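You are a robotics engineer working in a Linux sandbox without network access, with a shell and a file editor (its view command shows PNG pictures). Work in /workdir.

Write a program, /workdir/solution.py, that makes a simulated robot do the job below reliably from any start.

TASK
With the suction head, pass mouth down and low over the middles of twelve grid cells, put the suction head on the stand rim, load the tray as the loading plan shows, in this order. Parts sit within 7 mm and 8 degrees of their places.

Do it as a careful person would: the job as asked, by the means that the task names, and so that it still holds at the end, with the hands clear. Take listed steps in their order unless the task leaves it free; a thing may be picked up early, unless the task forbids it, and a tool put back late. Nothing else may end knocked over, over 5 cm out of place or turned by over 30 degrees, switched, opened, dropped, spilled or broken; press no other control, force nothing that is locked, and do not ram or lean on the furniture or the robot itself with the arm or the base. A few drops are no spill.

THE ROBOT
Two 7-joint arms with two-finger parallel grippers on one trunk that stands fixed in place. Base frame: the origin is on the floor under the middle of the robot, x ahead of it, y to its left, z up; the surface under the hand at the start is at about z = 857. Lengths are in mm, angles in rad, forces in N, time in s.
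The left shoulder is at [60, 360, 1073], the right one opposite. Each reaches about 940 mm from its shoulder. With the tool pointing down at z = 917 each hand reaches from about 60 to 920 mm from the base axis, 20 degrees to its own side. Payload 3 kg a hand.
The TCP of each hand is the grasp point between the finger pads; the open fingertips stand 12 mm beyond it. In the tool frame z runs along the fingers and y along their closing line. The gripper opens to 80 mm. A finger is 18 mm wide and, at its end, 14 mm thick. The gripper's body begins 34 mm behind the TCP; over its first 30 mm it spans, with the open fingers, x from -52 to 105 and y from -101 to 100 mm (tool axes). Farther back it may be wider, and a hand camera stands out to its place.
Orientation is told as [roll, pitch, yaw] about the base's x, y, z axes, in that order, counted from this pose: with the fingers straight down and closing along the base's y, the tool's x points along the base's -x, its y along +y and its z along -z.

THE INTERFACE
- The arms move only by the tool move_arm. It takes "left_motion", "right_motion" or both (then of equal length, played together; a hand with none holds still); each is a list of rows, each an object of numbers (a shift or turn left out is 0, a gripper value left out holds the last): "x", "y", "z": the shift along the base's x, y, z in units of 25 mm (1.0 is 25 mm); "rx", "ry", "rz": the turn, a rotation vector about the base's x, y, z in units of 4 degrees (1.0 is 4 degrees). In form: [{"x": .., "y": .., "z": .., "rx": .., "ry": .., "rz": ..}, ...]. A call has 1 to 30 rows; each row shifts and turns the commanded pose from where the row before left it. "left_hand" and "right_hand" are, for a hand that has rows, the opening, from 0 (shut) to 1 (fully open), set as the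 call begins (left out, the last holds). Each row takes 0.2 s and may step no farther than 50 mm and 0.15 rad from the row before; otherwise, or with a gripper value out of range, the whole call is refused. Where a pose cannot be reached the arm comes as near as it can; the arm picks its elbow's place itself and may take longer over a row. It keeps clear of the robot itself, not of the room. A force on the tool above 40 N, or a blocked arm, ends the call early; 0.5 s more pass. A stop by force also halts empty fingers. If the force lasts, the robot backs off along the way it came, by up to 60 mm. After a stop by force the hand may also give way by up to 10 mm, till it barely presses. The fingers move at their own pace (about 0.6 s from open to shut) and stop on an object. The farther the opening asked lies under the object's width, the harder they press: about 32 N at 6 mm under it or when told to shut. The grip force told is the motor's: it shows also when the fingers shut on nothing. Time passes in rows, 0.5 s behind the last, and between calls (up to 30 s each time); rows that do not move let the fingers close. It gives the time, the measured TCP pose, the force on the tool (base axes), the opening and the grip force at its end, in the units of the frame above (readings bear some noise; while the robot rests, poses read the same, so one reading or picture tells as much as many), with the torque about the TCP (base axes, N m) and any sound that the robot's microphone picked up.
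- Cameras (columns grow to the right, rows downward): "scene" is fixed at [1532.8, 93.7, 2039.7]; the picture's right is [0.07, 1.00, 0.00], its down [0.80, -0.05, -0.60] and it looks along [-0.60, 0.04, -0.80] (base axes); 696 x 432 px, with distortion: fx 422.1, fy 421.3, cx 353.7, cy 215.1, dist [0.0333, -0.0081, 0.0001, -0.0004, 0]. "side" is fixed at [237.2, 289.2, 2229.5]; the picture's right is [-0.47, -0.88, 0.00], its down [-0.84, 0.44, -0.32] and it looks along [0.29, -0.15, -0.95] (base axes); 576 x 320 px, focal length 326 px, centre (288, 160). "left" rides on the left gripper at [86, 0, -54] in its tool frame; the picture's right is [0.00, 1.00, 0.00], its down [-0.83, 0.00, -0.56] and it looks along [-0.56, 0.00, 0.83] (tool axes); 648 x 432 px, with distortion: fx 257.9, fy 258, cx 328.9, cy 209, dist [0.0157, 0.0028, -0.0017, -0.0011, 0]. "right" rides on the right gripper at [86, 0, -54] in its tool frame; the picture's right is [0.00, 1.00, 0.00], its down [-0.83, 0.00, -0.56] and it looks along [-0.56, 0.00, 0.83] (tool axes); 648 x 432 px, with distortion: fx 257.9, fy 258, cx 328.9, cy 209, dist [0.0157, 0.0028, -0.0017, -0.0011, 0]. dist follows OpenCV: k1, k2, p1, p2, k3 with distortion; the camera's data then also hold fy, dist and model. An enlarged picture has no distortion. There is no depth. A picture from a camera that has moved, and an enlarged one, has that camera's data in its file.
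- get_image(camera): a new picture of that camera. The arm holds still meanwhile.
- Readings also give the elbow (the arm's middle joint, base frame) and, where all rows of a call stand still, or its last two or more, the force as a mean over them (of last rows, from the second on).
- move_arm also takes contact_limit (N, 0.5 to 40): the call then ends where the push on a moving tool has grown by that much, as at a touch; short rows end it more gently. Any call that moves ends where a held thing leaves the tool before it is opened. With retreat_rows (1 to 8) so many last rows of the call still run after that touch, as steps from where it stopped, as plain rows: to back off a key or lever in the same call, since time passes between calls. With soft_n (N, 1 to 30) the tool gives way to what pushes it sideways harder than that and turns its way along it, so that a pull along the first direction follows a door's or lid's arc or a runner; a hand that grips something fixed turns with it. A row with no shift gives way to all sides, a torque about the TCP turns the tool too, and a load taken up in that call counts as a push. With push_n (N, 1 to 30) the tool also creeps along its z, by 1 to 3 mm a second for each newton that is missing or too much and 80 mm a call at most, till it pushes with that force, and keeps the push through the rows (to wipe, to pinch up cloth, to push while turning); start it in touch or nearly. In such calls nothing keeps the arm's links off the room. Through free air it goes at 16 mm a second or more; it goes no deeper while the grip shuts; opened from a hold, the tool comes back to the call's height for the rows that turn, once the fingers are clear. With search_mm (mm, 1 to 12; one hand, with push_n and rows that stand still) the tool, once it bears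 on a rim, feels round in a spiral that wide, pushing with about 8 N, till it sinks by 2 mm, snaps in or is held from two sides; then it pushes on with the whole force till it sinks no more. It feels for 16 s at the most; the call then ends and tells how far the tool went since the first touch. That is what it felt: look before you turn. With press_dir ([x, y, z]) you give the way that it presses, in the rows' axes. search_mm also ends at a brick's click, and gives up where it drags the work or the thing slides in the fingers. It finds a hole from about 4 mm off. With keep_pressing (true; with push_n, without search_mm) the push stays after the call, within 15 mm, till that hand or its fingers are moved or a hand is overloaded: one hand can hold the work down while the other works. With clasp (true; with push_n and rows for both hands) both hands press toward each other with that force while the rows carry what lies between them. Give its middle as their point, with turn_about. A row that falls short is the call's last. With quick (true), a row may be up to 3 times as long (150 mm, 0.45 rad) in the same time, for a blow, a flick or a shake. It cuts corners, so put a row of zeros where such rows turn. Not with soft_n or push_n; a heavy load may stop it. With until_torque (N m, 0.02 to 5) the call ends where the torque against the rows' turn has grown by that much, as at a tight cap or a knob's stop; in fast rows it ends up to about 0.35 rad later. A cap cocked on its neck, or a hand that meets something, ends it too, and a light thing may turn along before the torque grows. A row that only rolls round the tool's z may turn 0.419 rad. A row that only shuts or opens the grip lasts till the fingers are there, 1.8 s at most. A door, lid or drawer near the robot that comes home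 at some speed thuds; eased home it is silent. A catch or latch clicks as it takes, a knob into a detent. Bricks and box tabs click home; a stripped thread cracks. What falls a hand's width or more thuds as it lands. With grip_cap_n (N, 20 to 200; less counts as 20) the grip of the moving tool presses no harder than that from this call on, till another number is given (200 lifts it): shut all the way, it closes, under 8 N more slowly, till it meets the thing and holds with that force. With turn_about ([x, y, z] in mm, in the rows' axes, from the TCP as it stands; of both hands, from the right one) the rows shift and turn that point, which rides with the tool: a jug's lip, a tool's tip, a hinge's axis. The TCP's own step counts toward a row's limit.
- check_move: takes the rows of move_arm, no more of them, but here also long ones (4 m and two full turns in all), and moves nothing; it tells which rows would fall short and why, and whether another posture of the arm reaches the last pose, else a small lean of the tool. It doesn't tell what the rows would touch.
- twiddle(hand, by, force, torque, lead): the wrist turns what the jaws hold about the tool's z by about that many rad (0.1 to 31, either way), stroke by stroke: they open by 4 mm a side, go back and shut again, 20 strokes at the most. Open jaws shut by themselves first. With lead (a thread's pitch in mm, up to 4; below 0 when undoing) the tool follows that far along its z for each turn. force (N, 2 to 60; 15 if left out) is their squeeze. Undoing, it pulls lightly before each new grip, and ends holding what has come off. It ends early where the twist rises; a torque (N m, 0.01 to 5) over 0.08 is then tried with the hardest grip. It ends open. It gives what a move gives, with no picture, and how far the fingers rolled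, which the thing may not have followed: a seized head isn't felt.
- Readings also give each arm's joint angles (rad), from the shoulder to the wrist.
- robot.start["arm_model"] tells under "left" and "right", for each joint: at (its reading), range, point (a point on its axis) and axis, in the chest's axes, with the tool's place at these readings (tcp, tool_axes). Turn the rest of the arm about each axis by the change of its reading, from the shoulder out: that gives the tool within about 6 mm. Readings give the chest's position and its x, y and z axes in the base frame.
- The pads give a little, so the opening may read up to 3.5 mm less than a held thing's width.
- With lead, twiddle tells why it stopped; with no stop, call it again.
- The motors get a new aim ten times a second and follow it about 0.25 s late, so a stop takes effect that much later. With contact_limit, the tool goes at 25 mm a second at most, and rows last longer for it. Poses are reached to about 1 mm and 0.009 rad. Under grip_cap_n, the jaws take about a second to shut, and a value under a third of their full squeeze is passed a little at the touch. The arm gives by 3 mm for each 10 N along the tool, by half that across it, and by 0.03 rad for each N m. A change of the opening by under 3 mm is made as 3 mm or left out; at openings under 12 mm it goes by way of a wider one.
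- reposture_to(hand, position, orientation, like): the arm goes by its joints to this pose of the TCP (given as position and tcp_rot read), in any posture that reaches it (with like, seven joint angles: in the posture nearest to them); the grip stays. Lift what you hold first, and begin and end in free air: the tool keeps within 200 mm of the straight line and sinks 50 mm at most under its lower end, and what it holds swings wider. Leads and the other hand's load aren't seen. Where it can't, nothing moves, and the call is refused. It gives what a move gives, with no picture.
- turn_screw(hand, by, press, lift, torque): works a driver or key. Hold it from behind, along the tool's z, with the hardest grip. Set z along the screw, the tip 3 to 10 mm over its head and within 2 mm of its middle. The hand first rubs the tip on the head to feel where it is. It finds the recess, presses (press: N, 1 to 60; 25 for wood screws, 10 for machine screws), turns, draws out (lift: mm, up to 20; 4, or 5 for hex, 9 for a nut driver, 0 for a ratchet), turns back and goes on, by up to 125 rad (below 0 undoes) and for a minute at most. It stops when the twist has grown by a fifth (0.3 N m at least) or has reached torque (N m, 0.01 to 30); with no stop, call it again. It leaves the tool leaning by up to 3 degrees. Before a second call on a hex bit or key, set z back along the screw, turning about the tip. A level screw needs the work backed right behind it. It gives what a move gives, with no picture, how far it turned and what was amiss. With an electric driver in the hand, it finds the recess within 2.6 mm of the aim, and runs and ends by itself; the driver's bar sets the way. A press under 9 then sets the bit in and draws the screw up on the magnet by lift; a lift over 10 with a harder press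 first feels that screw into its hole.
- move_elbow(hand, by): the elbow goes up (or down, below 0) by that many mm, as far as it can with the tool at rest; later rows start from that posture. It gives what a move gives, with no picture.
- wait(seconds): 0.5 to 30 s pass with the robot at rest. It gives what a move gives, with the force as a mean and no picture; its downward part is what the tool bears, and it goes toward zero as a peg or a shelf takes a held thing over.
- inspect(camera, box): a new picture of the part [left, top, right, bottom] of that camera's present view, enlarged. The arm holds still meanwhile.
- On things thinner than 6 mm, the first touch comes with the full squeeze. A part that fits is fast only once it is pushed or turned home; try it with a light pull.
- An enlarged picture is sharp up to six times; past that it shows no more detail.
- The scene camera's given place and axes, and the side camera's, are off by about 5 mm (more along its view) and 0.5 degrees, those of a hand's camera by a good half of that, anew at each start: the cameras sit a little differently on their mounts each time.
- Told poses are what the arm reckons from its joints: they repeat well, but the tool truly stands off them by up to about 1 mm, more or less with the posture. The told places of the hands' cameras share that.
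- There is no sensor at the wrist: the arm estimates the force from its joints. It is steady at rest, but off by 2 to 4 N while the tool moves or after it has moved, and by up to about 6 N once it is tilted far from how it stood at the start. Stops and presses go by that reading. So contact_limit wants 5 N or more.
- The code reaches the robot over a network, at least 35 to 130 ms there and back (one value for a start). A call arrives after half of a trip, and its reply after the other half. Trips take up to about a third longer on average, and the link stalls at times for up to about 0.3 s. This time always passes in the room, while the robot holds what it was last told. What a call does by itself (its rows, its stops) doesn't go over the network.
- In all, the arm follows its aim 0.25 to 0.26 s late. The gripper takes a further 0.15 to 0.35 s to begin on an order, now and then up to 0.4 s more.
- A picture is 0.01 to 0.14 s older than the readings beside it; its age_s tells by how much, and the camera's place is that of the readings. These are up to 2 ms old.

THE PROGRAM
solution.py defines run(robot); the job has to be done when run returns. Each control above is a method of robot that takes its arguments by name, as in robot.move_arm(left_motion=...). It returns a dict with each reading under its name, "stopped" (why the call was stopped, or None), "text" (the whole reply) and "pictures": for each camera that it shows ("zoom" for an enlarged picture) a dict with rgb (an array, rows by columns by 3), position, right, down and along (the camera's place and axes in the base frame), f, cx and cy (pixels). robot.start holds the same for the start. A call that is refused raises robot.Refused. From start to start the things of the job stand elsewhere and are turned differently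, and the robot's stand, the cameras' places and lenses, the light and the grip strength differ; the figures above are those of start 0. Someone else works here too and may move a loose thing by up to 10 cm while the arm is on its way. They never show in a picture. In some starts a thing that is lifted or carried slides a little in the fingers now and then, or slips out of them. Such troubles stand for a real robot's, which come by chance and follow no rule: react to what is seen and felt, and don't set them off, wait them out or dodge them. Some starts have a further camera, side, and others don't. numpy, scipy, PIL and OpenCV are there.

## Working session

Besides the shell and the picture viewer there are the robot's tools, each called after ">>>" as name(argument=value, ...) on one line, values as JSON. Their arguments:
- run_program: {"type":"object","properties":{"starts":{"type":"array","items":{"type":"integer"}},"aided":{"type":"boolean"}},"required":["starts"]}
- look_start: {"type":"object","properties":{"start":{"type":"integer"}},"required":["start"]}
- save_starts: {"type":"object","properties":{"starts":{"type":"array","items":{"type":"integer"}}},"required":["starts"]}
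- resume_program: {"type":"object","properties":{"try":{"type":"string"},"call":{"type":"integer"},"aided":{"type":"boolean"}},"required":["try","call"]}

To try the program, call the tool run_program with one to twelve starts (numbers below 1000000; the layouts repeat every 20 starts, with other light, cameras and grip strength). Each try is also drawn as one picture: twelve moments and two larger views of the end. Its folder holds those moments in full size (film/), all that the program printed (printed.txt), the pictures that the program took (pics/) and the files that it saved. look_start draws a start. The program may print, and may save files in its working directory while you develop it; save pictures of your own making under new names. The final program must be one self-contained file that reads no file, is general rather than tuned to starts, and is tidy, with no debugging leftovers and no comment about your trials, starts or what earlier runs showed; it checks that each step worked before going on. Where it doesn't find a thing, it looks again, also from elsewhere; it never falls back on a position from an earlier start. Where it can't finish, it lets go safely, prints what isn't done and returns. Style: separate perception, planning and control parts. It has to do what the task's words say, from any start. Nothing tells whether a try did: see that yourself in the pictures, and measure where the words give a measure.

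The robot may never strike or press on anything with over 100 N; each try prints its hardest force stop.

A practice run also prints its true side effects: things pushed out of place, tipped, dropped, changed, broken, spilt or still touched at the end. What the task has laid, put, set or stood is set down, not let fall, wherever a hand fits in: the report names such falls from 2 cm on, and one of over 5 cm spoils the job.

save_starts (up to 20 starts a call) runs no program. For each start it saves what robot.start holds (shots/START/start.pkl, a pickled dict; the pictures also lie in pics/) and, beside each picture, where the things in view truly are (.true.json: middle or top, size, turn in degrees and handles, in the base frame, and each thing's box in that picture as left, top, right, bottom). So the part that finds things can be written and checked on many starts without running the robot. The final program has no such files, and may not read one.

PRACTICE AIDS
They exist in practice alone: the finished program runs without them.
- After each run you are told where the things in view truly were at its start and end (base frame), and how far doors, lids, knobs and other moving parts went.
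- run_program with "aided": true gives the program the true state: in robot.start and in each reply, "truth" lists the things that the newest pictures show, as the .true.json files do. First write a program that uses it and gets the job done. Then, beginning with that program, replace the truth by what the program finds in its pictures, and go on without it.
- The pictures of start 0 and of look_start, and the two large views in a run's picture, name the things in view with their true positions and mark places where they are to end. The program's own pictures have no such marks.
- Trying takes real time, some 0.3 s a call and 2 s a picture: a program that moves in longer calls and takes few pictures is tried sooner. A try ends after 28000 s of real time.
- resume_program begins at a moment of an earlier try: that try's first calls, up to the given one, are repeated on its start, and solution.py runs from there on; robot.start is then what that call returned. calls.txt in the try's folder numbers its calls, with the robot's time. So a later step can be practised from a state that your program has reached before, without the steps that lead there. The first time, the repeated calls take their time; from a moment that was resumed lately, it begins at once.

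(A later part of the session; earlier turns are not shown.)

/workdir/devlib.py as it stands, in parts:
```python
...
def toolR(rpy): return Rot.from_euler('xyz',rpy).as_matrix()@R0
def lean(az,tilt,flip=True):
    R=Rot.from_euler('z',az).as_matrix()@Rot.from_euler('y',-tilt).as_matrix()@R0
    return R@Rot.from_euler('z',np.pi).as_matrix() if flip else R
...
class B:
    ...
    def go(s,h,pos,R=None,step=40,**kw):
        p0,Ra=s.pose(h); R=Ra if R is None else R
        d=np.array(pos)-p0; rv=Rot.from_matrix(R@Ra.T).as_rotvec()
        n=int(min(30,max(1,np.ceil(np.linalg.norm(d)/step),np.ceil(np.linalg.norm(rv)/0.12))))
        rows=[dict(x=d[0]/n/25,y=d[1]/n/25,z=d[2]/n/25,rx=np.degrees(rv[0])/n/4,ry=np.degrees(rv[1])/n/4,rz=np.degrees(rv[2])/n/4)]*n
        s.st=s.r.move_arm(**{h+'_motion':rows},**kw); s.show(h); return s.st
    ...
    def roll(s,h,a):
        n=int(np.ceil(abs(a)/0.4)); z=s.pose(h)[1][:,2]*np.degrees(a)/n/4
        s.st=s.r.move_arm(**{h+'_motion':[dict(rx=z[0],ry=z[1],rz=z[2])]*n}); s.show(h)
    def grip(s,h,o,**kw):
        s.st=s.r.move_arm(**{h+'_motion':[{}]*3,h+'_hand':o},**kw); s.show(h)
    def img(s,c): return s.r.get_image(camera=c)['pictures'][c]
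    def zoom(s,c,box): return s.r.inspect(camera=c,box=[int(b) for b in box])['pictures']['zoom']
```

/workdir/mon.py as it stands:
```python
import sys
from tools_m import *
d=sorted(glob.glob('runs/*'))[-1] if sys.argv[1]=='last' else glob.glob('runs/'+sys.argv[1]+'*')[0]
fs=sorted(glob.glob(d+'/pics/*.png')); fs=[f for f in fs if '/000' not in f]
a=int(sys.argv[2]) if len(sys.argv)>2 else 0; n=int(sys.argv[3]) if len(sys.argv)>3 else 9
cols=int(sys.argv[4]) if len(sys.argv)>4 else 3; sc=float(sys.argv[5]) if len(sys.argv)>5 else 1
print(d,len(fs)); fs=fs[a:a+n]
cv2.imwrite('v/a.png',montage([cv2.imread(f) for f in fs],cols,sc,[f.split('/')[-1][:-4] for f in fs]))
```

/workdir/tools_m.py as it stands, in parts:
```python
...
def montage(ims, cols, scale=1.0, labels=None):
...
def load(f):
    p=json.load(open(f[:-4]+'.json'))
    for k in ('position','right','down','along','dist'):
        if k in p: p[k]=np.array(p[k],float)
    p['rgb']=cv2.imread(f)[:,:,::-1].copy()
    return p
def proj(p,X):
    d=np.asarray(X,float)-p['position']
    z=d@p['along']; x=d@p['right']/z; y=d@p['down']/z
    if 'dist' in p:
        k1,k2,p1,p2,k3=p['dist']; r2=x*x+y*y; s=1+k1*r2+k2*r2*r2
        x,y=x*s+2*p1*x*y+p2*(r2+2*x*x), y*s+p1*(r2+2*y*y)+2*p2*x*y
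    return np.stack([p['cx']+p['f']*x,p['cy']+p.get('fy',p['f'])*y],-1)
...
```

View /workdir/v/a.png

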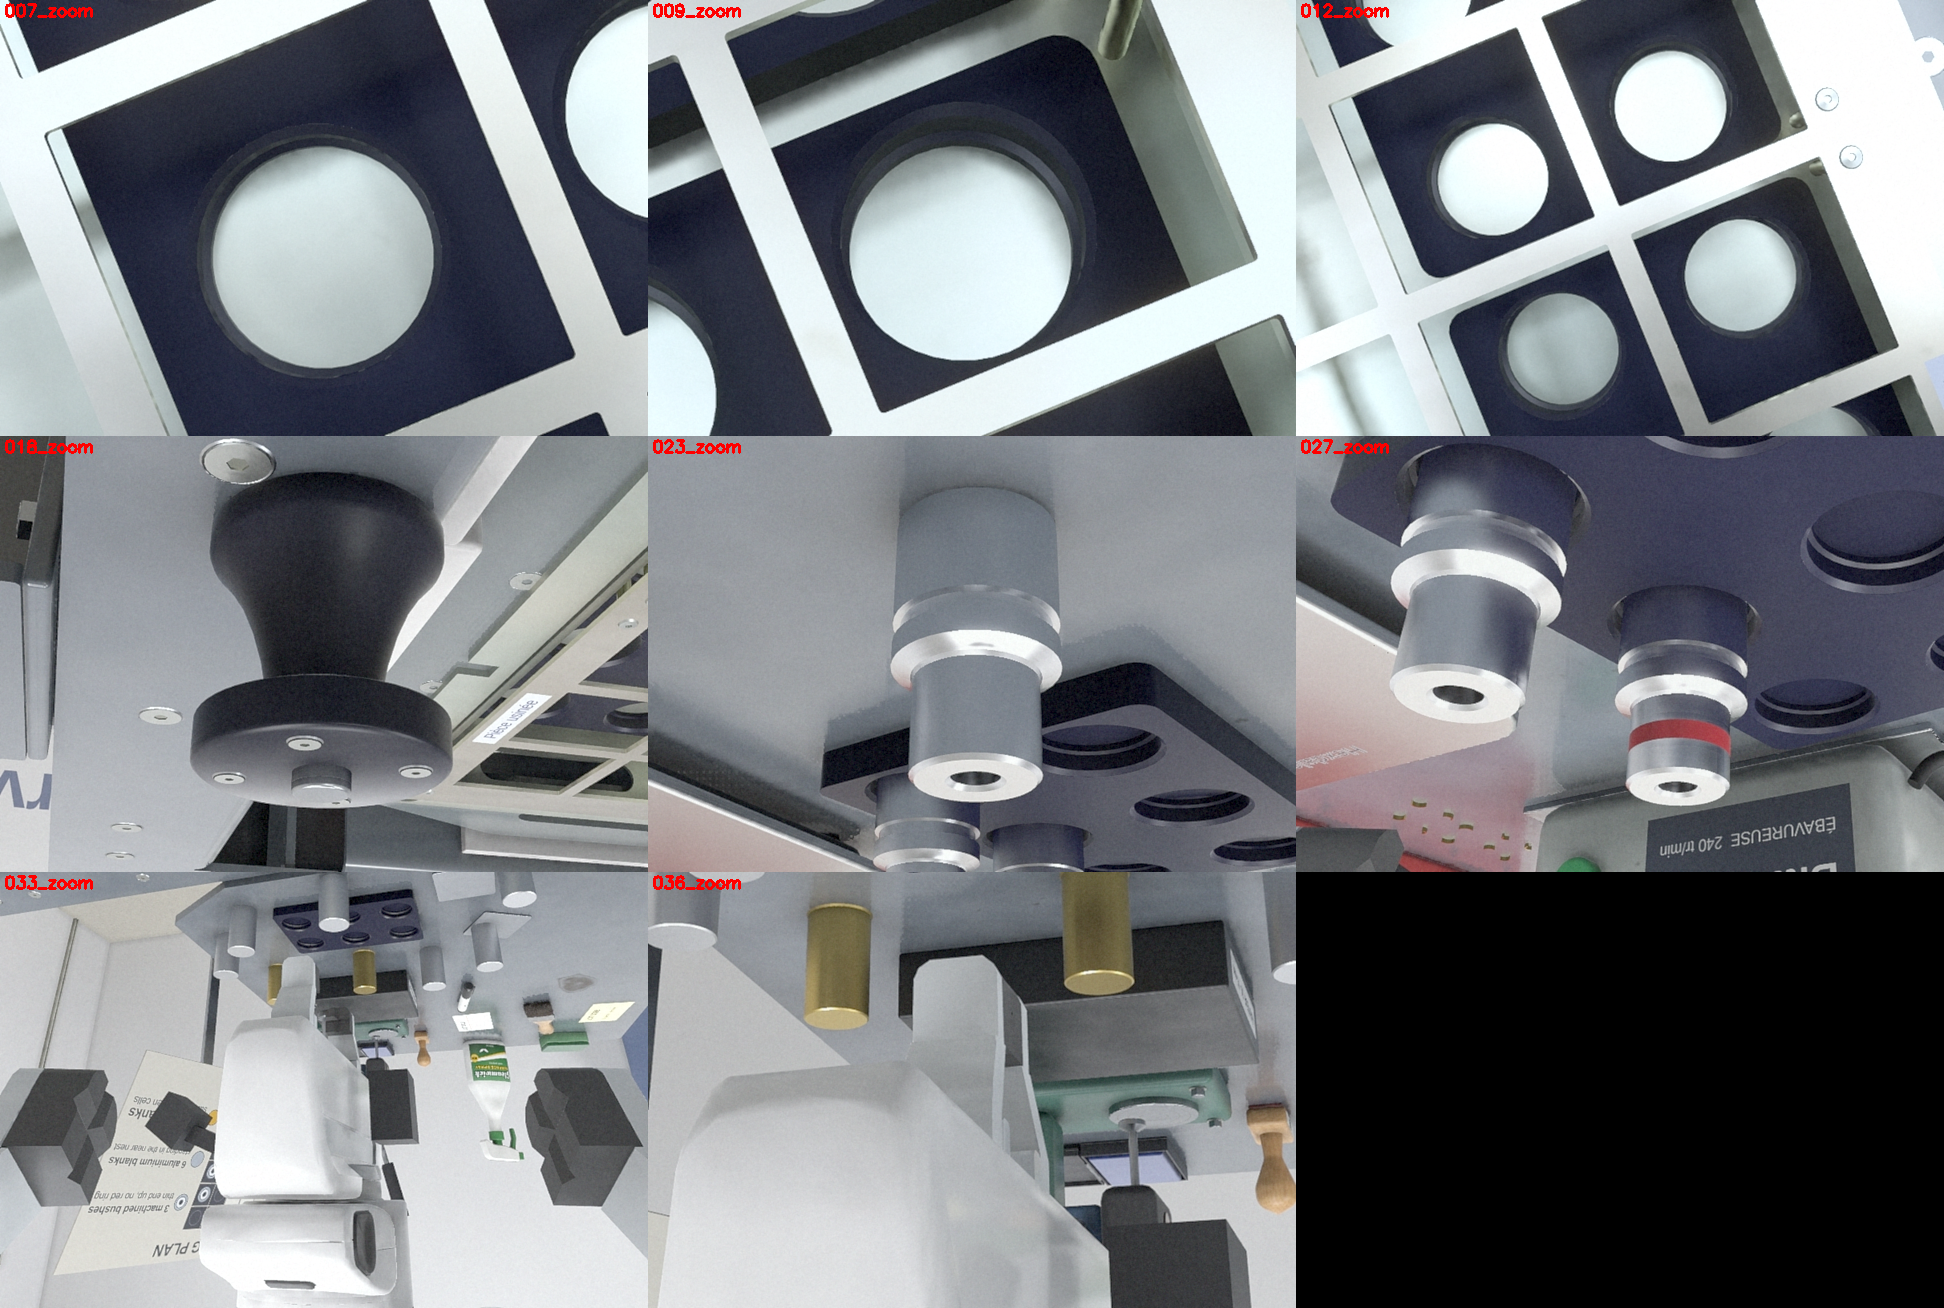

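```bash
cd /workdir; cat > t2.py <<'E'
from tools_m import *
from scipy.spatial.transform import Rotation as Rot
from scipy.optimize import least_squares
fs=[f for f in sorted(glob.glob('runs/004*/pics/0[12]*.png'))[:6]+sorted(glob.glob('runs/005*/pics/0*.png'))[4:10]]
print([f[-12:] for f in fs])
V=[load(f) for f in fs]
for v in V: v['g']=cv2.GaussianBlur(cv2.cvtColor(v['rgb'],cv2.COLOR_RGB2GRAY).astype(np.float32),(0,0),0.8)
def cam(v,m):
    R=np.array([v['right'],v['down'],v['along']]); U,_,W=np.linalg.svd(R); R=U@W
    w=dict(v); w['position']=v['position']+m[3:]@R; R=Rot.from_rotvec(m[:3]/1000).as_matrix()@R
    w['right'],w['down'],w['along']=R; return w
names='x y z yaw px py hw r dz nx ny fx fy bias'.split()
p0=np.array([800,102,840,0,64,64,28,18.5,-45,0,0,0,0,0]+[0]*6,float)
def model(p):
    x,y,z,yaw,px,py,hw,r,dz,nx,ny,fx,fy,bias=p[:14]
    P=[];N=[];K=[]
    for i in range(6):
        for j in (2,3):
            c=np.array([(i-2.5)*px,(1.5-j)*py,0])
            for n in ((1,0,0),(-1,0,0),(0,1,0),(0,-1,0)):
                n=np.array(n); t=np.array([-n[1],n[0],0])
                for s in (-20,-10,0,10,20): P.append(c+hw*n+s*t); N.append(n); K.append(0)
            o=np.array([nx,ny,dz]) if i<3 else np.array([fx,fy,dz])
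            for a in np.arange(24)*np.pi/12:
                n=np.array([np.cos(a),np.sin(a),0]); P.append(c+o+r*n); N.append(-n); K.append(1)
    R=Rot.from_euler('z',yaw/1000).as_matrix()
    return np.array(P)@R.T+[x,y,z],np.array(N)@R.T,np.array(K)
p=p0.copy()
for rng in (5,4,2.5,1.5,1.2):
    P,N,K=model(p); obs=[]
    for v in V:
        w=cam(v,p[14:]); a=proj(w,P); T=np.cross([0,0,1],N); t=proj(w,P+T)-a; t/=np.linalg.norm(t,axis=1)[:,None]
        n=np.c_[-t[:,1],t[:,0]]; sc=((proj(w,P+N)-a)*n).sum(1); n*=np.sign(sc)[:,None]; sc=abs(sc)
        S=np.linspace(-1,1,41); Q=a[:,None]+n[:,None]*(S[None,:]*(rng*sc+1)[:,None])[...,None]
        f=lambda Q: cv2.remap(v['g'],(Q[...,0]-.5).astype(np.float32),(Q[...,1]-.5).astype(np.float32),cv2.INTER_CUBIC,borderValue=np.nan)
        G=np.nan_to_num(f(Q+n[:,None])-f(Q-n[:,None]),nan=-999); k=G.argmax(1); i=np.arange(len(P))
        ok=(G[i,k]>35)&(k>0)&(k<40)&(G.min(1)>-900)
        d=w['position']-P; d/=d[:,2:3]
        ok&=np.where(K==1,(d*N).sum(1)>-0.02,(d*N).sum(1)>-0.05)
        obs.append((ok,Q[i,k],n,sc))
    def res(q):
        P,_,_=model(q); out=[]
        for v,(ok,e,n,sc) in zip(V,obs):
            out.append((((proj(cam(v,q[14:]),P[ok])-e[ok])*n[ok]).sum(1)-q[13])/sc[ok])
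        return np.concatenate(out+[q[14:]/30,[q[13]/5]])
    r=least_squares(res,p,loss='soft_l1',f_scale=0.3); p=r.x
    print(rng,len(r.fun),np.median(abs(r.fun)).round(3),dict(zip(names,p.round(2).tolist())),p[14:].round(2))
E
python3 t2.py
```

```text
['010_left.png', '011_zoom.png', '013_left.png', '015_left.png', '018_left.png', '020_left.png', '006_left.png', '007_zoom.png', '008_left.png', '009_zoom.png', '011_left.png', '012_zoom.png']
5 1641 0.314 {'x': 800.27, 'y': 98.53, 'z': 833.26, 'yaw': 1.28, 'px': 66.39, 'py': 64.71, 'hw': 28.87, 'r': 18.08, 'dz': -42.03, 'nx': 0.91, 'ny': 1.78, 'fx': -2.41, 'fy': 1.48, 'bias': 0.41} [-4.17 -0.19  2.84  4.55 -2.57 -2.62]
4 1886 0.239 {'x': 803.39, 'y': 100.33, 'z': 834.14, 'yaw': 1.07, 'px': 67.07, 'py': 64.97, 'hw': 28.91, 'r': 18.75, 'dz': -41.77, 'nx': 0.76, 'ny': 1.85, 'fx': -3.69, 'fy': 1.73, 'bias': 0.38} [-5.47  1.54  2.72  2.58 -3.89 -5.24]
2.5 1894 0.248 {'x': 803.72, 'y': 101.07, 'z': 834.76, 'yaw': 1.16, 'px': 67.06, 'py': 64.97, 'hw': 28.92, 'r': 18.75, 'dz': -41.87, 'nx': 0.77, 'ny': 1.86, 'fx': -3.68, 'fy': 1.72, 'bias': 0.39} [-5.81  1.63  2.69  1.78 -3.84 -5.78]
1.5 1889 0.226 {'x': 803.86, 'y': 101.03, 'z': 834.72, 'yaw': 1.19, 'px': 67.09, 'py': 64.99, 'hw': 28.96, 'r': 18.73, 'dz': -41.85, 'nx': 0.73, 'ny': 1.89, 'fx': -3.75, 'fy': 1.73, 'bias': 0.41} [-5.86  1.71  2.75  1.81 -3.91 -5.77]
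1.2 1886 0.218 {'x': 803.84, 'y': 101.11, 'z': 834.58, 'yaw': 1.25, 'px': 67.13, 'py': 64.99, 'hw': 28.96, 'r': 18.73, 'dz': -41.76, 'nx': 0.74, 'ny': 1.88, 'fx': -3.85, 'fy': 1.73, 'bias': 0.41} [-5.84  1.7   2.82  1.77 -3.82 -5.73]
```

```bash
cd /workdir; cat > body.py <<'E'
def run(robot):
    b=B(robot); T=robot.start['truth']
    g=[t for t in T if 'grid' in t['name']][0]['centre']; gy=g[1]
    b.go('right',[450,-350,1150])
    def look(h,pos,R):
        b.go(h,pos,R); robot.wait(seconds=0.5); b.img(h)
    def rolled(az,t,r): return lean(az,t,False)@Rot.from_euler('z',r).as_matrix()
    for h,sg,az in (('left',1,-0.35),('right',-1,0.55)):
        look(h,[620,gy-60,1000],rolled(az,0,0))
        look(h,[700,gy-60,950],rolled(az,0.1,0))
        look(h,[700,gy-60-sg*30,1000],rolled(az,0.2,sg*0.8))
        look(h,[720,gy-60-sg*30,1000],rolled(az,0.3,sg*1.57))
        look(h,[720,gy-60,1000],rolled(az,0.4,sg*2.3))
        look(h,[700,gy-60,1050],rolled(az,0.6,sg*3.14))
        look(h,[640,gy-40,920],rolled(az,0.6,sg*3.14))
        look(h,[760,gy-70,920],rolled(az,0.6,sg*3.14))
        look(h,[600,gy-70,980],rolled(az,0.8,sg*3.14))
        b.go(h,[550,sg*400,1150],lean(0,0.2))
E
cat devlib.py body.py > solution.py
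```

```text
(no output)
```

>>> run_program(starts=[0], aided=true)

```text
start 0: the program ran to its end; ended at 66 s after 57 calls; force stops 0; side effects: none; picture: runs/006_start0/film.png
truly, at the start (base frame, mm): suction head middle [755.0, -151.0, 890.0], turned 169.0 degrees; steel cell grid middle [802.0, 102.0, 817.0], turned -90.0 degrees; stand rim top [850.0, -172.0, 860.0], turned -90.0 degrees; aluminium blank middle [800.0, 479.0, 900.0], turned 169.0 degrees; aluminium blank middle [667.0, 439.0, 900.0], turned -84.0 degrees; aluminium blank middle [574.0, 680.0, 900.0], turned 132.0 degrees; aluminium blank middle [464.0, 435.0, 900.0], turned -41.0 degrees; aluminium blank middle [853.0, 549.0, 900.0], turned -76.0 degrees; aluminium blank middle [494.0, 614.0, 903.0], turned 13.0 degrees; brass blank middle [677.0, 666.0, 900.0], turned 61.0 degrees; brass blank middle [823.0, 682.0, 900.0], turned -18.0 degrees; machined bush middle [545.0, -639.0, 902.0], turned -83.0 degrees; machined bush middle [432.0, -558.0, 899.0], turned 163.0 degrees; machined bush middle [402.0, -661.0, 899.0], turned 58.0 degrees; square cover plate middle [522.0, -285.0, 871.0], turned -89.0 degrees; vent button middle [755.0, -151.0, 922.0], slid to -0.0 (shut 0.0, open 3.0)
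truly, at the end (base frame, mm): suction head middle [755.0, -151.0, 890.0], turned 169.0 degrees; steel cell grid middle [802.0, 102.0, 817.0], turned -90.0 degrees; stand rim top [850.0, -172.0, 860.0], turned -90.0 degrees; aluminium blank middle [800.0, 479.0, 900.0], turned 169.0 degrees; aluminium blank middle [667.0, 439.0, 900.0], turned -84.0 degrees; aluminium blank middle [574.0, 680.0, 900.0], turned 132.0 degrees; aluminium blank middle [464.0, 435.0, 900.0], turned -41.0 degrees; aluminium blank middle [853.0, 549.0, 900.0], turned -76.0 degrees; aluminium blank middle [494.0, 614.0, 903.0], turned 13.0 degrees; brass blank middle [677.0, 666.0, 900.0], turned 61.0 degrees; brass blank middle [823.0, 682.0, 900.0], turned -18.0 degrees; machined bush middle [545.0, -639.0, 902.0], turned -83.0 degrees; machined bush middle [432.0, -558.0, 899.0], turned 163.0 degrees; machined bush middle [402.0, -661.0, 899.0], turned 58.0 degrees; square cover plate middle [524.0, -390.0, 871.0], turned -94.0 degrees; square cover plate middle [515.0, 485.0, 871.0], turned -88.0 degrees
truly, parts that move: vent button slides from 0 (shut) to 3 (open) mm: -0 at the start, -0 to -0 on the way, -0 at the end; sliding carrier plate slides from 0 (shut) to 240 (open) mm: 0 at the start, 0 to 0 on the way, 0 at the end
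0.241, 0.541, 0.321, 1.574, -0.255, 0.864, -0.506] None []
left [720.0, 11.5, 1000.5] [0.297, -0.003, -1.921] F [-0.7, -0.5, -1.2] gap 80.1 0.0 q [0.136, 0.578, 0.431, 1.574, -0.38, 0.764, -1.21] None []
left [720.6, 42.7, 998.9] [0.307, 0.265, -2.608] F [-0.5, -0.3, -0.5] gap 80.1 0.0 q [-0.024, 0.527, 0.538, 1.731, -0.518, 0.592, -1.869] None []
left [699.3, 41.9, 1050.5] [0.002, 0.601, 2.794] F [-1.5, -0.6, -1.9] gap 80.1 0.0 q [-0.173, 0.394, 0.665, 1.897, -0.707, 0.398, -2.525] None []
left [640.1, 62.0, 919.6] [0.003, 0.602, 2.798] F [-0.5, -0.9, -1.0] gap 80.1 0.0 q [0.077, 0.438, 0.3, 2.077, -1.232, 0.11, -1.977] None []
left [760.1, 32.3, 919.9] [0.002, 0.599, 2.796] F [-2.0, 0.2, -1.6] gap 80.1 0.2 q [0.005, 0.756, 0.461, 1.635, -0.962, 0.314, -2.375] None []
left [600.4, 31.6, 980.5] [0.003, 0.8, 2.793] F [-1.2, -0.5, -0.4] gap 80.1 0.0 q [0.276, 0.265, 0.164, 2.101, -1.812, 0.089, -1.3] None []
left [548.6, 399.9, 1149.9] [0.003, 0.202, 3.136] F [0.2, -0.4, -1.6] gap 80.1 0.0 q [0.009, -0.333, -0.087, 2.278, -0.01, 0.995, -3.22] None []
right [620.7, 40.8, 1000.5] [-0.002, -0.002, 0.55] F [-0.1, 1.6, 0.1] gap 80.1 0.0 q [0.431, 0.504, 0.232, 1.557, -0.127, 1.094, 0.145] None []
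right [699.5, 43.3, 950.0] [0.004, -0.1, 0.55] F [-1.4, -0.3, 0.8] gap 80.1 0.1 q [0.417, 0.731, 0.199, 1.339, -0.157, 0.986, 0.091] None []
right [700.1, 73.1, 1000.0] [-0.145, -0.136, 1.363] F [0.5, 0.1, 1.5] gap 80.1 0.0 q [0.356, 0.702, 0.339, 1.314, -0.276, 0.969, -0.621] None []
right [720.5, 71.2, 999.9] [-0.302, -0.002, 2.12] F [-1.0, 0.1, 0.9] gap 80.1 0.1 q [0.251, 0.73, 0.454, 1.339, -0.4, 0.85, -1.34] None []
right [719.0, 41.7, 999.8] [-0.307, 0.264, 2.809] F [-0.6, 1.5, 0.4] gap 80.1 0.0 q [0.08, 0.665, 0.579, 1.536, -0.529, 0.67, -2.005] None []
right [700.1, 40.8, 1049.5] [0.002, 0.604, -2.592] F [-0.4, -1.1, 1.9] gap 80.1 0.0 q [-0.086, 0.552, 0.723, 1.724, -0.724, 0.456, -2.669] None []
right [639.3, 62.5, 920.2] [-0.009, 0.597, -2.602] F [-0.1, -1.6, 2.9] gap 80.1 0.1 q [0.161, 0.609, 0.435, 1.864, -1.054, 0.211, -2.248] None []
right [760.5, 32.1, 919.3] [0.0, 0.593, -2.592] F [-2.1, -0.3, 2.1] gap 80.1 0.1 q [0.028, 0.878, 0.567, 1.496, -0.88, 0.363, -2.649] None []
right [600.1, 32.0, 980.8] [0.003, 0.81, -2.594] F [0.6, -1.3, 3.4] gap 80.1 0.0 q [0.354, 0.37, 0.147, 1.965, -1.794, -0.002, -1.426] None []
right [549.8, -398.9, 1149.1] [0.0, 0.199, -3.14] F [-1.3, -0.1, 1.1] gap 80.1 0.0 q [-0.435, -0.344, 0.316, 2.269, 0.154, 1.007, -3.339] None []
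```

```bash
cd /workdir; python3 mon.py last 0 18 6 0.5
```

```text
runs/006_start0 18
```

View /workdir/v/a.png

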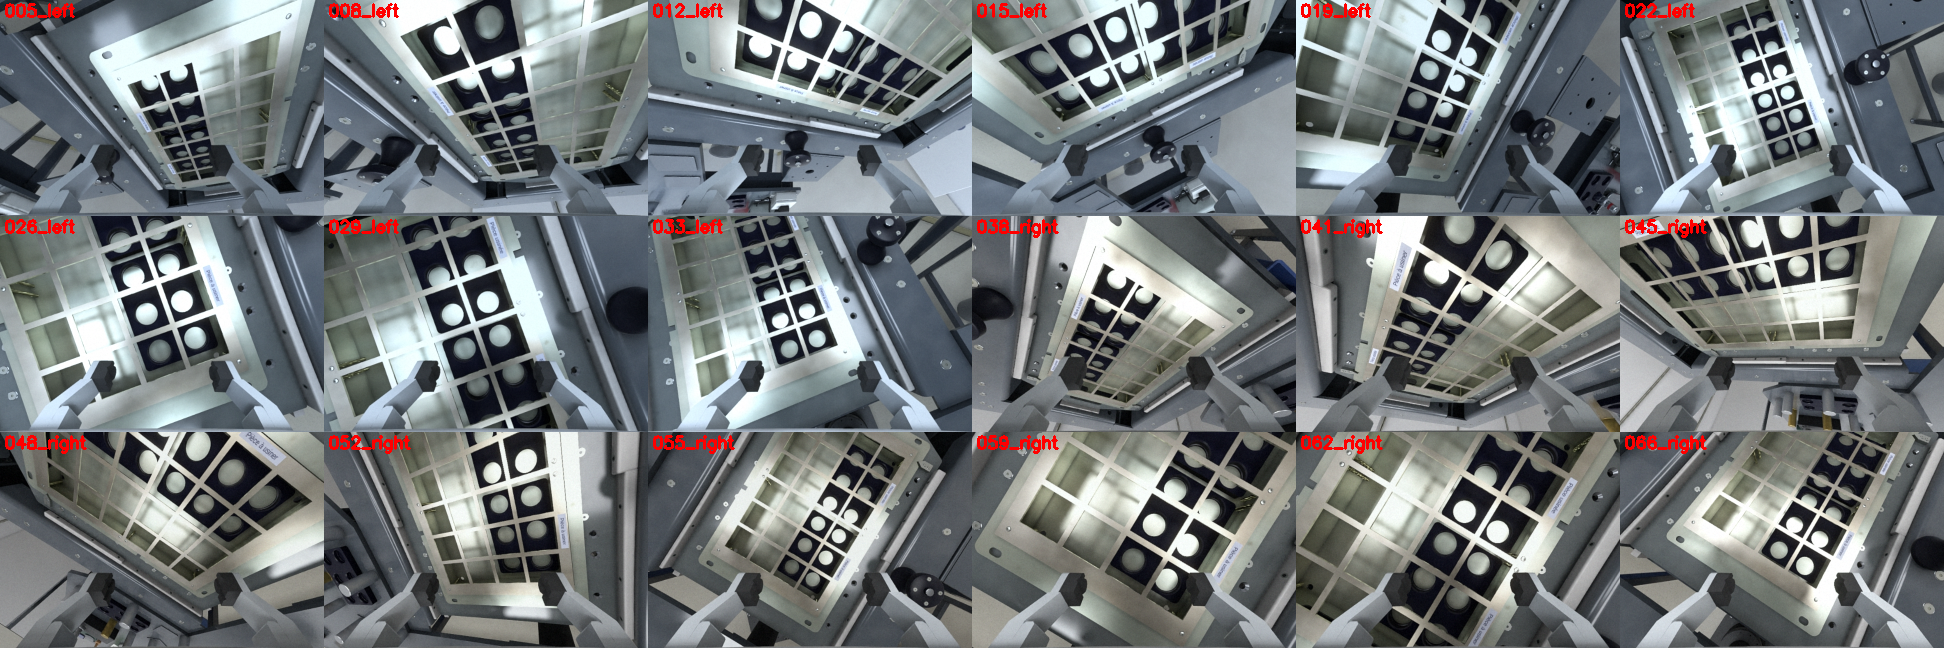

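```bash
cd /workdir; cat > t2.py <<'E'
from tools_m import *
from scipy.spatial.transform import Rotation as Rot
from scipy.optimize import least_squares
fs=sorted(glob.glob('runs/006*/pics/0*.png'))[4:]
V=[load(f) for f in fs]
for v,f in zip(V,fs): v['g']=cv2.GaussianBlur(cv2.cvtColor(v['rgb'],cv2.COLOR_RGB2GRAY).astype(np.float32),(0,0),0.8); v['h']=int('right' in f)
def cam(v,m):
    R=np.array([v['right'],v['down'],v['along']]); U,_,W=np.linalg.svd(R); R=U@W
    w=dict(v); w['position']=v['position']+m[3:]@R; R=Rot.from_rotvec(m[:3]/1000).as_matrix()@R
    w['right'],w['down'],w['along']=R; return w
names='x y z yaw px py hw r dz nx ny fx fy bias hwy npx npy fs'.split(); n0=len(names)
p0=np.array([800,102,840,0,65,63,28,18.5,-45,0,0,0,0,0,28,65,63,0]+[0]*12+[0]*6*len(V),float)
ii,jj=np.meshgrid(range(6),(2,3)); ii=ii.ravel(); jj=jj.ravel()
def model(p):
    x,y,z,yaw,px,py,hw,r,dz,nx,ny,fx,fy,bias,hwy,npx,npy,_=p[:n0]
    P=[];N=[];K=[]
    c=np.c_[(ii-2.5)*px,(1.5-jj)*py,0*ii]
    for n in ((1,0,0),(-1,0,0),(0,1,0),(0,-1,0)):
        n=np.array(n); t=np.array([-n[1],n[0],0])
        for s in (-20,-10,0,10,20): P.append(c+(hw if n[0] else hwy)*n+s*t); N.append(0*c+n); K+=[0]*12
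    o=np.where((ii<3)[:,None],[nx-1.5*px,ny-py,dz],[fx+1.5*px,fy-py,dz])+np.c_[(ii%3-1)*npx,(2.5-jj)*npy,0*ii]
    for a in np.arange(24)*np.pi/12:
        n=np.array([np.cos(a),np.sin(a),0]); P.append(o+r*n); N.append(0*c-n); K+=[1]*12
    R=Rot.from_euler('z',yaw/1000).as_matrix()
    return np.concatenate(P)@R.T+[x,y,z],np.concatenate(N)@R.T,np.array(K)
p=p0.copy()
def vc(q,k):
    v=V[k]; w=cam(v,q[n0+6*v['h']:n0+6+6*v['h']]+q[n0+12+6*k:n0+18+6*k]); w['f']=v['f']*(1+q[17]/1000); w['fy']=v['fy']*(1+q[17]/1000); return w
for rng in (5,4,2.5,1.5,1.0):
    P,N,K=model(p); obs=[]
    for kk,v in enumerate(V):
        w=vc(p,kk); a=proj(w,P); T=np.cross([0,0,1],N); t=proj(w,P+T)-a; t/=np.linalg.norm(t,axis=1)[:,None]
        n=np.c_[-t[:,1],t[:,0]]; sc=((proj(w,P+N)-a)*n).sum(1); n*=np.sign(sc)[:,None]; sc=abs(sc)
        S=np.linspace(-1,1,41); Q=a[:,None]+n[:,None]*(S[None,:]*(rng*sc+1)[:,None])[...,None]
        f=lambda Q: cv2.remap(v['g'],(Q[...,0]-.5).astype(np.float32),(Q[...,1]-.5).astype(np.float32),cv2.INTER_CUBIC,borderValue=np.nan)
        G=np.nan_to_num(f(Q+n[:,None])-f(Q-n[:,None]),nan=-999); k=G.argmax(1); i=np.arange(len(P))
        ok=(G[i,k]>35)&(k>0)&(k<40)&(G.min(1)>-900)&((P-w['position'])@w['along']>30)
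        d=w['position']-P; d/=d[:,2:3]
        ok&=np.where(K==1,(d*N).sum(1)>-0.02,(d*N).sum(1)>-0.05)
        obs.append((ok,Q[i,k],n,sc))
    def res(q):
        P,_,_=model(q); out=[]
        for k,(ok,e,n,sc) in enumerate(obs):
            out.append((((proj(vc(q,k),P[ok])-e[ok])*n[ok]).sum(1)-q[13]))
        return np.concatenate(out+[q[n0:n0+12]/30,[q[13]/5],q[n0+12:]/3])
    r=least_squares(res,p,loss='soft_l1',f_scale=0.3,max_nfev=15); p=r.x
    print(rng,len(r.fun),np.median(abs(r.fun)).round(3),dict(zip(names,p.round(2).tolist())),p[n0:n0+12].round(2))
print(p[n0+12:].reshape(-1,6).round(1))
E
python3 t2.py
```

```text
5 2788 0.232 {'x': 804.04, 'y': 99.57, 'z': 834.14, 'yaw': 2.82, 'px': 65.68, 'py': 64.11, 'hw': 28.83, 'r': 18.08, 'dz': -45.18, 'nx': -0.06, 'ny': 1.39, 'fx': -0.76, 'fy': 1.47, 'bias': 0.42, 'hwy': 28.63, 'npx': 67.02, 'npy': 64.66, 'fs': 2.02} [-4.77 -1.5   3.67  1.29 -5.02 -0.8  -0.19  2.23  0.25 -0.51  0.03  6.15]
4 3638 0.125 {'x': 804.41, 'y': 99.4, 'z': 834.24, 'yaw': -2.41, 'px': 65.8, 'py': 64.38, 'hw': 28.77, 'r': 18.83, 'dz': -45.39, 'nx': 0.04, 'ny': 1.48, 'fx': -0.59, 'fy': 1.49, 'bias': 0.24, 'hwy': 28.61, 'npx': 67.38, 'npy': 64.96, 'fs': -0.62} [-6.26 -0.29 -0.64  1.65 -4.84 -0.98 -0.24  6.44 -5.72  0.33  0.03  6.67]
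2.5 3641 0.114 {'x': 804.38, 'y': 99.42, 'z': 834.31, 'yaw': -2.14, 'px': 65.82, 'py': 64.38, 'hw': 28.79, 'r': 18.82, 'dz': -45.35, 'nx': 0.05, 'ny': 1.46, 'fx': -0.62, 'fy': 1.47, 'bias': 0.24, 'hwy': 28.62, 'npx': 67.38, 'npy': 64.97, 'fs': -0.26} [-6.18 -0.52 -0.44  1.6  -4.81 -1.2  -0.09  6.28 -5.51  0.29  0.04  6.48]
1.5 3619 0.114 {'x': 804.42, 'y': 99.4, 'z': 834.41, 'yaw': -2.61, 'px': 65.84, 'py': 64.37, 'hw': 28.85, 'r': 18.8, 'dz': -45.38, 'nx': 0.04, 'ny': 1.47, 'fx': -0.64, 'fy': 1.48, 'bias': 0.28, 'hwy': 28.63, 'npx': 67.4, 'npy': 64.98, 'fs': -0.77} [-6.22 -0.19 -0.85  1.67 -4.75 -1.21 -0.21  6.45 -5.91  0.29  0.1   6.45]
1.0 3621 0.117 {'x': 804.42, 'y': 99.42, 'z': 834.39, 'yaw': -2.43, 'px': 65.84, 'py': 64.39, 'hw': 28.86, 'r': 18.8, 'dz': -45.39, 'nx': 0.05, 'ny': 1.46, 'fx': -0.65, 'fy': 1.48, 'bias': 0.28, 'hwy': 28.65, 'npx': 67.4, 'npy': 64.98, 'fs': -0.64} [-6.14 -0.32 -0.68  1.65 -4.79 -1.19 -0.23  6.34 -5.77  0.28  0.09  6.47]
[[ 0.8 -0.1 -0.1 -0.6  1.5  0.4]
 [ 1.   0.3 -0.1 -0.7  1.2  0.4]
 [ 0.7 -0.4 -0.4  0.2  0.1  0.4]
 [-0.8  0.2  0.4  0.6 -0.3 -0.3]
 [-0.9  0.3  0.3  0.4 -0.6 -0.5]
 [-1.2  0.   0.1 -0.  -0.1  0. ]
 [-0.3  0.7 -0.2 -0.  -0.4 -0. ]
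 [ 0.3 -0.3  0.5  0.2 -0.6 -0.9]
 [ 0.2 -0.6 -0.6 -0.2  0.2  0.2]
 [ 0.6  0.1  0.   1.3 -0.  -0. ]
 [-0.3 -0.5  0.1  1.3 -0.3 -0.1]
 [-0.4 -0.   0.   0.6 -0.3  0. ]
 [ 0.5  0.3  0.3  0.3 -0.5 -0.2]
 [ 0.   0.   0.3  0.1 -0.  -0.2]
 [-0.3  0.  -0.2 -0.6  0.2  0.4]
 [ 0.1  0.3  0.1 -0.7  0.1 -0.1]
 [ 0.   0.2 -0.4 -0.8  0.3 -0. ]
 [-0.1 -0.4 -0.4 -1.   0.7  0.2]]
```

```bash
cd /workdir; cat > t3.py <<'E'
from tools_m import *
from devlib import *
ims=[]
for s in range(20):
    d=pickle.load(open(f'shots/{s}/start.pkl','rb')); o=[]
    for h in ('left','right'):
        p=d['pictures'][h]; R=toolR(d[h+'_tcp_rot'])
        o.append(((p['position']-d[h+'_position'])@R).round(1)); o.append((p['along']@R).round(3))
        if s<10: ims.append(p['rgb'][270:432,120:530,::-1])
    if s<8: print(s,*o,p['f'],p['cx'],p['cy'],p['dist'])
cv2.imwrite('v/a.png',montage(ims,4,1.1))
E
python3 t3.py
```

```text
0 [ 86.2   1.  -53. ] [-0.562 -0.     0.827] [ 84.9  -0.6 -53.3] [-0.562 -0.     0.827] 257.9 328.9 209.0 [ 0.0157  0.0028 -0.0017 -0.0011  0.    ]
1 [ 86.2   0.8 -53. ] [-0.563 -0.     0.826] [ 84.9  -0.5 -53.5] [-0.562 -0.001  0.827] 257.9 328.9 209.0 [ 0.0157  0.0028 -0.0017 -0.0011  0.    ]
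2 [ 86.8   0.2 -53.3] [-0.561  0.002  0.828] [ 85.4   1.5 -53.9] [-0.561  0.     0.828] 257.9 328.9 209.0 [ 0.0157  0.0028 -0.0017 -0.0011  0.    ]
3 [ 86.3   0.9 -53.4] [-0.561  0.     0.828] [ 85.2  -0.3 -53.1] [-0.563  0.     0.826] 257.9 328.9 209.0 [ 0.0157  0.0028 -0.0017 -0.0011  0.    ]
4 [ 86.5  -0.5 -53.4] [-0.562 -0.001  0.827] [ 86.1   0.6 -51.8] [-0.563 -0.001  0.826] 257.9 328.9 209.0 [ 0.0157  0.0028 -0.0017 -0.0011  0.    ]
5 [ 85.7  -0.4 -53.4] [-0.563 -0.     0.826] [ 87.4  -0.7 -53.5] [-0.563 -0.     0.826] 257.9 328.9 209.0 [ 0.0157  0.0028 -0.0017 -0.0011  0.    ]
6 [ 85.9   0.9 -53.1] [-0.561  0.001  0.828] [ 85.4  -0.8 -53.5] [-0.561  0.002  0.828] 257.9 328.9 209.0 [ 0.0157  0.0028 -0.0017 -0.0011  0.    ]
7 [ 86.9   0.3 -53.2] [-0.562 -0.001  0.827] [ 85.    0.9 -53.4] [-0.563 -0.001  0.827] 257.9 328.9 209.0 [ 0.0157  0.0028 -0.0017 -0.0011  0.    ]
```

View /workdir/v/a.png

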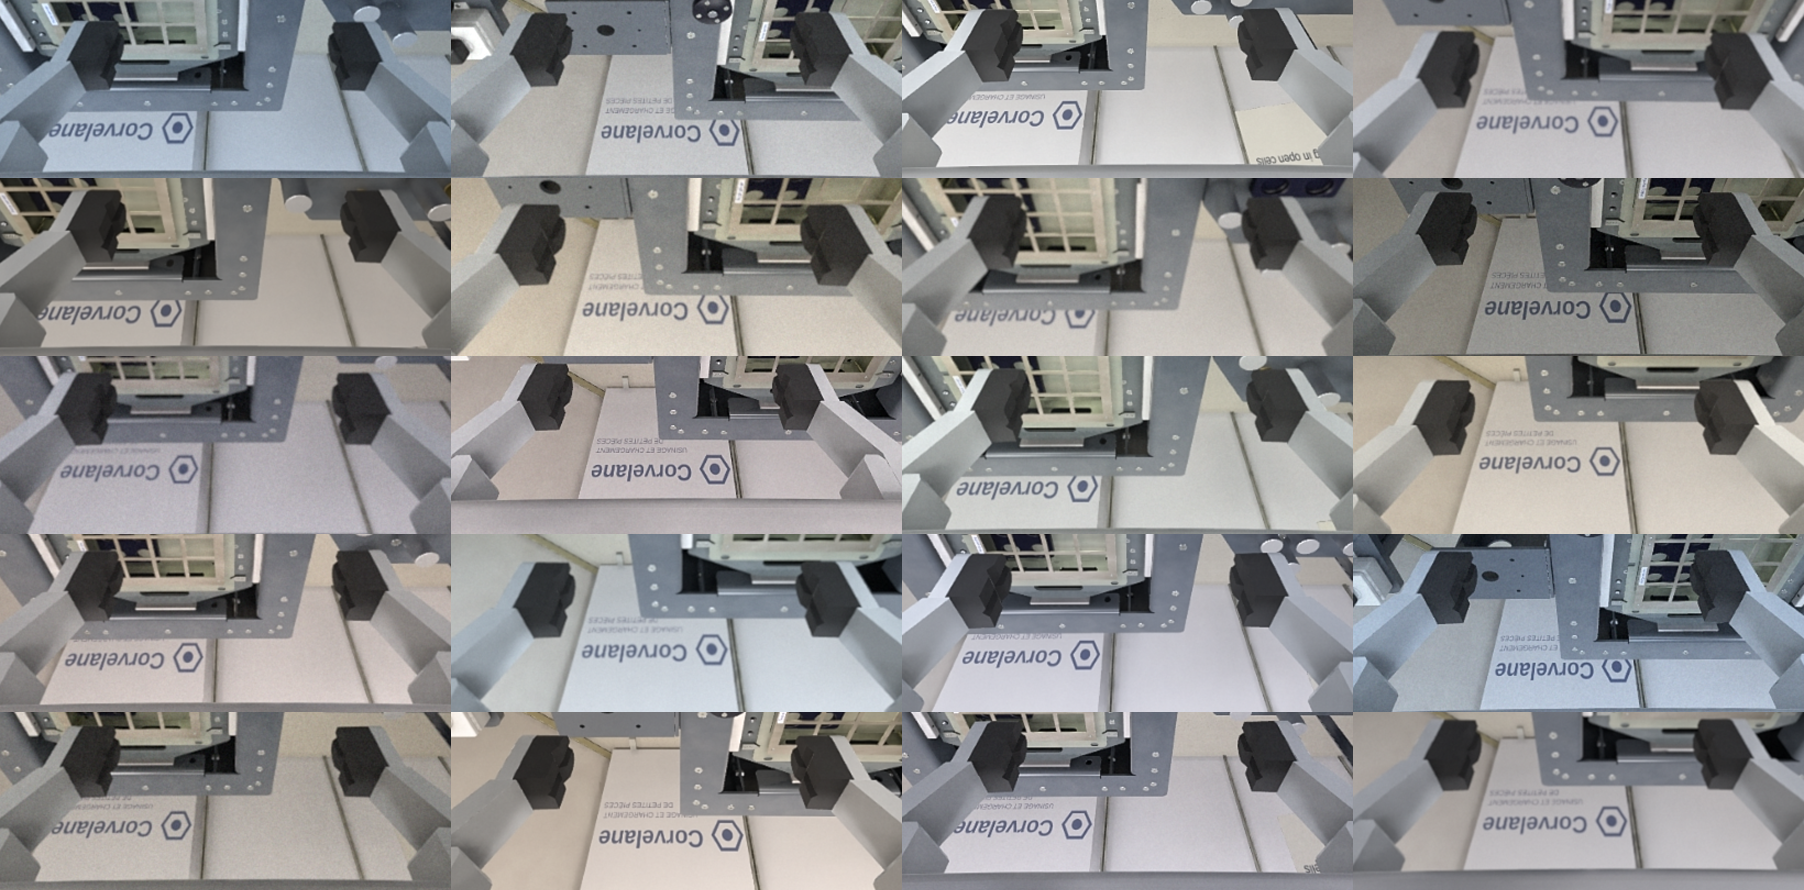

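```bash
cd /workdir; cat > body.py <<'E'
def run(robot):
    b=B(robot); T=robot.start['truth']
    g=[t for t in T if 'grid' in t['name']][0]['centre']; gy=g[1]
    al=[t['centre'] for t in T if 'alum' in t['name']]
    b.go('right',[450,-350,1150])
    b.grip('left',0)
    b.go('left',[560,300,1150]); b.roll('left',3.14)
    for pos,z in (([590,gy,0],840),([672,gy+64,0],840),([640,gy+32,0],795)[:0] or ([480,gy+100,0],870)):
        b.go('left',[pos[0],pos[1],950],lean(-0.4,0)); b.go('left',[pos[0],pos[1],z+22])
        b.go('left',[pos[0],pos[1],z-2],step=1,contact_limit=5); robot.wait(seconds=0.5)
        b.go('left',[pos[0],pos[1],950])
    b.grip('left',0.7)
    p=np.array(al[1]); R=lean(0.1,0.5)
    b.go('left',[560,300,1020])
    b.go('left',p+[0,0,90],R); b.img('left'); b.zoom('left',[220,120,440,300])
    b.go('left',p+[0,0,28],R); b.img('left')
    b.grip('left',0); b.zoom('left',[220,220,440,400])
    b.go('left',p+[0,0,100],R); b.img('left'); b.zoom('left',[220,220,440,400])
    R=lean(-0.5,0.5); c=np.array([704,37+32.5,0])
    b.go('left',c+[0,0,1000],R); b.img('left')
    b.go('left',c+[0,0,915],R); b.img('left')
    b.go('left',c+[0,0,875],R); b.img('left')
    b.go('left',c+[0,0,845],R,step=1.5,contact_limit=6); b.img('left')
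    b.grip('left',0.6)
    b.go('left',c+[0,0,930],R); b.img('left')
E
cat devlib.py body.py > solution.py
```

```text
(no output)
```

>>> run_program(starts=[0], aided=true)

```text
start 0: the program ran to its end; ended at 56 s after 42 calls; force stops 0; side effects: none; picture: runs/007_start0/film.png
truly, at the start (base frame, mm): suction head middle [755.0, -151.0, 890.0], turned 169.0 degrees; steel cell grid middle [802.0, 102.0, 817.0], turned -90.0 degrees; stand rim top [850.0, -172.0, 860.0], turned -90.0 degrees; aluminium blank middle [800.0, 479.0, 900.0], turned 169.0 degrees; aluminium blank middle [667.0, 439.0, 900.0], turned -84.0 degrees; aluminium blank middle [574.0, 680.0, 900.0], turned 132.0 degrees; aluminium blank middle [464.0, 435.0, 900.0], turned -41.0 degrees; aluminium blank middle [853.0, 549.0, 900.0], turned -76.0 degrees; aluminium blank middle [494.0, 614.0, 903.0], turned 13.0 degrees; brass blank middle [677.0, 666.0, 900.0], turned 61.0 degrees; brass blank middle [823.0, 682.0, 900.0], turned -18.0 degrees; machined bush middle [545.0, -639.0, 902.0], turned -83.0 degrees; machined bush middle [432.0, -558.0, 899.0], turned 163.0 degrees; machined bush middle [402.0, -661.0, 899.0], turned 58.0 degrees; square cover plate middle [522.0, -285.0, 871.0], turned -89.0 degrees; vent button middle [755.0, -151.0, 922.0], slid to -0.0 (shut 0.0, open 3.0)
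truly, at the end (base frame, mm): suction head middle [755.0, -151.0, 890.0], turned 169.0 degrees; steel cell grid middle [803.0, 101.0, 817.0], turned -90.0 degrees; stand rim top [850.0, -172.0, 860.0], turned -90.0 degrees; aluminium blank middle [800.0, 479.0, 900.0], turned 169.0 degrees; aluminium blank middle [704.0, 69.0, 825.0], turned -118.0 degrees; aluminium blank middle [574.0, 680.0, 900.0], turned 132.0 degrees; aluminium blank middle [464.0, 435.0, 900.0], turned -41.0 degrees; aluminium blank middle [853.0, 549.0, 900.0], turned -76.0 degrees; aluminium blank middle [494.0, 614.0, 903.0], turned 13.0 degrees; brass blank middle [677.0, 666.0, 900.0], turned 61.0 degrees; brass blank middle [823.0, 682.0, 900.0], turned -18.0 degrees; machined bush middle [545.0, -639.0, 902.0], turned -83.0 degrees; machined bush middle [432.0, -558.0, 899.0], turned 163.0 degrees; machined bush middle [402.0, -661.0, 899.0], turned 58.0 degrees; sliding carrier plate middle [780.0, 106.0, 826.0], slid to 0.0 (shut 0.0, open 240.0); black nest plate middle [703.0, 36.0, 800.0], turned -90.0 degrees
truly, parts that move: vent button slides from 0 (shut) to 3 (open) mm: -0 at the start, -0 to -0 on the way, -0 at the end; sliding carrier plate slides from 0 (shut) to 240 (open) mm: 0 at the start, 0 to 0 on the way, 0 at the end
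, 1.833, 0.012, 0.901, -3.243] None []
left [479.6, 201.5, 949.4] [-0.003, 0.004, 2.74] F [-0.2, -0.5, -1.5] gap 0.0 25.0 q [0.351, -0.106, 0.012, 2.546, -0.003, 0.696, -3.178] None []
left [479.6, 201.9, 892.1] [-0.004, 0.0, 2.74] F [-0.6, -0.7, -0.9] gap 0.0 25.1 q [0.347, 0.033, 0.014, 2.569, -0.007, 0.539, -3.176] None []
left [480.0, 202.1, 867.5] [-0.004, 0.0, 2.74] F [-0.3, 1.1, 0.8] gap 0.0 25.0 q [0.346, 0.098, 0.014, 2.573, -0.01, 0.469, -3.173] None []
left [479.6, 202.2, 950.5] [-0.004, 0.002, 2.74] F [0.2, 0.9, -1.7] gap 0.0 24.4 q [0.34, -0.108, 0.021, 2.545, -0.002, 0.705, -3.182] None []
left [479.8, 202.3, 950.4] [0.003, 0.003, 2.74] F [-0.5, 1.6, -1.7] gap 55.8 0.1 q [0.34, -0.108, 0.017, 2.543, 0.009, 0.703, -3.19] None []
left [560.2, 299.9, 1018.9] [0.007, 0.002, 2.74] F [0.4, 0.0, 0.3] gap 55.8 0.1 q [0.232, -0.07, -0.113, 2.292, -0.002, 0.918, -3.424] None []
left [666.8, 438.5, 990.3] [-0.005, 0.496, -3.042] F [-1.9, -0.5, -0.8] gap 55.8 0.1 q [0.093, 0.148, -0.209, 2.304, 0.141, 0.199, -3.278] None []
left [666.7, 440.0, 929.1] [-0.004, 0.506, -3.04] F [-2.3, -0.7, -0.6] gap 55.8 0.0 q [0.024, 0.284, -0.112, 2.309, 0.328, 0.045, -3.437] None []
left [666.7, 439.0, 928.3] [-0.003, 0.505, -3.04] F [-1.8, -0.6, -1.6] gap 34.5 31.8 q [0.028, 0.284, -0.113, 2.311, 0.325, 0.045, -3.433] None []
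left [666.8, 438.8, 999.4] [0.005, 0.499, -3.037] F [-0.6, 0.4, -2.7] gap 34.5 32.3 q [0.012, 0.129, -0.131, 2.3, 0.127, 0.215, -3.271] None []
left [704.7, 70.1, 1001.2] [-0.005, 0.499, 2.632] F [-1.3, 0.3, -2.0] gap 34.5 31.9 q [0.304, 0.372, 0.122, 1.937, -0.005, 0.339, -3.238] None []
left [703.2, 69.9, 915.6] [0.003, 0.504, 2.646] F [-2.0, -0.8, -2.1] gap 34.5 31.8 q [0.328, 0.52, 0.098, 1.963, 0.005, 0.159, -3.241] None []
left [704.3, 69.4, 875.1] [0.003, 0.503, 2.648] F [-1.6, -1.0, -3.0] gap 34.5 32.1 q [0.328, 0.606, 0.096, 1.944, -0.016, 0.093, -3.229] None []
left [704.3, 68.9, 854.0] [-0.007, 0.497, 2.642] F [-1.2, 1.5, -1.5] gap 34.5 31.8 q [0.346, 0.649, 0.077, 1.93, -0.033, 0.066, -3.213] stopped in row 17 (left hand): the force on the tool changed by as much as was asked; the commanded pose now lies on the row's line, as far along as the tool got []
left [704.8, 68.7, 854.3] [-0.002, 0.492, 2.635] F [-0.6, 1.5, 0.7] gap 47.4 0.2 q [0.332, 0.651, 0.091, 1.927, -0.033, 0.077, -3.224] None []
left [703.9, 69.8, 930.1] [0.004, 0.499, 2.648] F [-1.1, -0.3, -2.9] gap 47.4 0.0 q [0.297, 0.494, 0.127, 1.96, -0.045, 0.194, -3.201] None []
```

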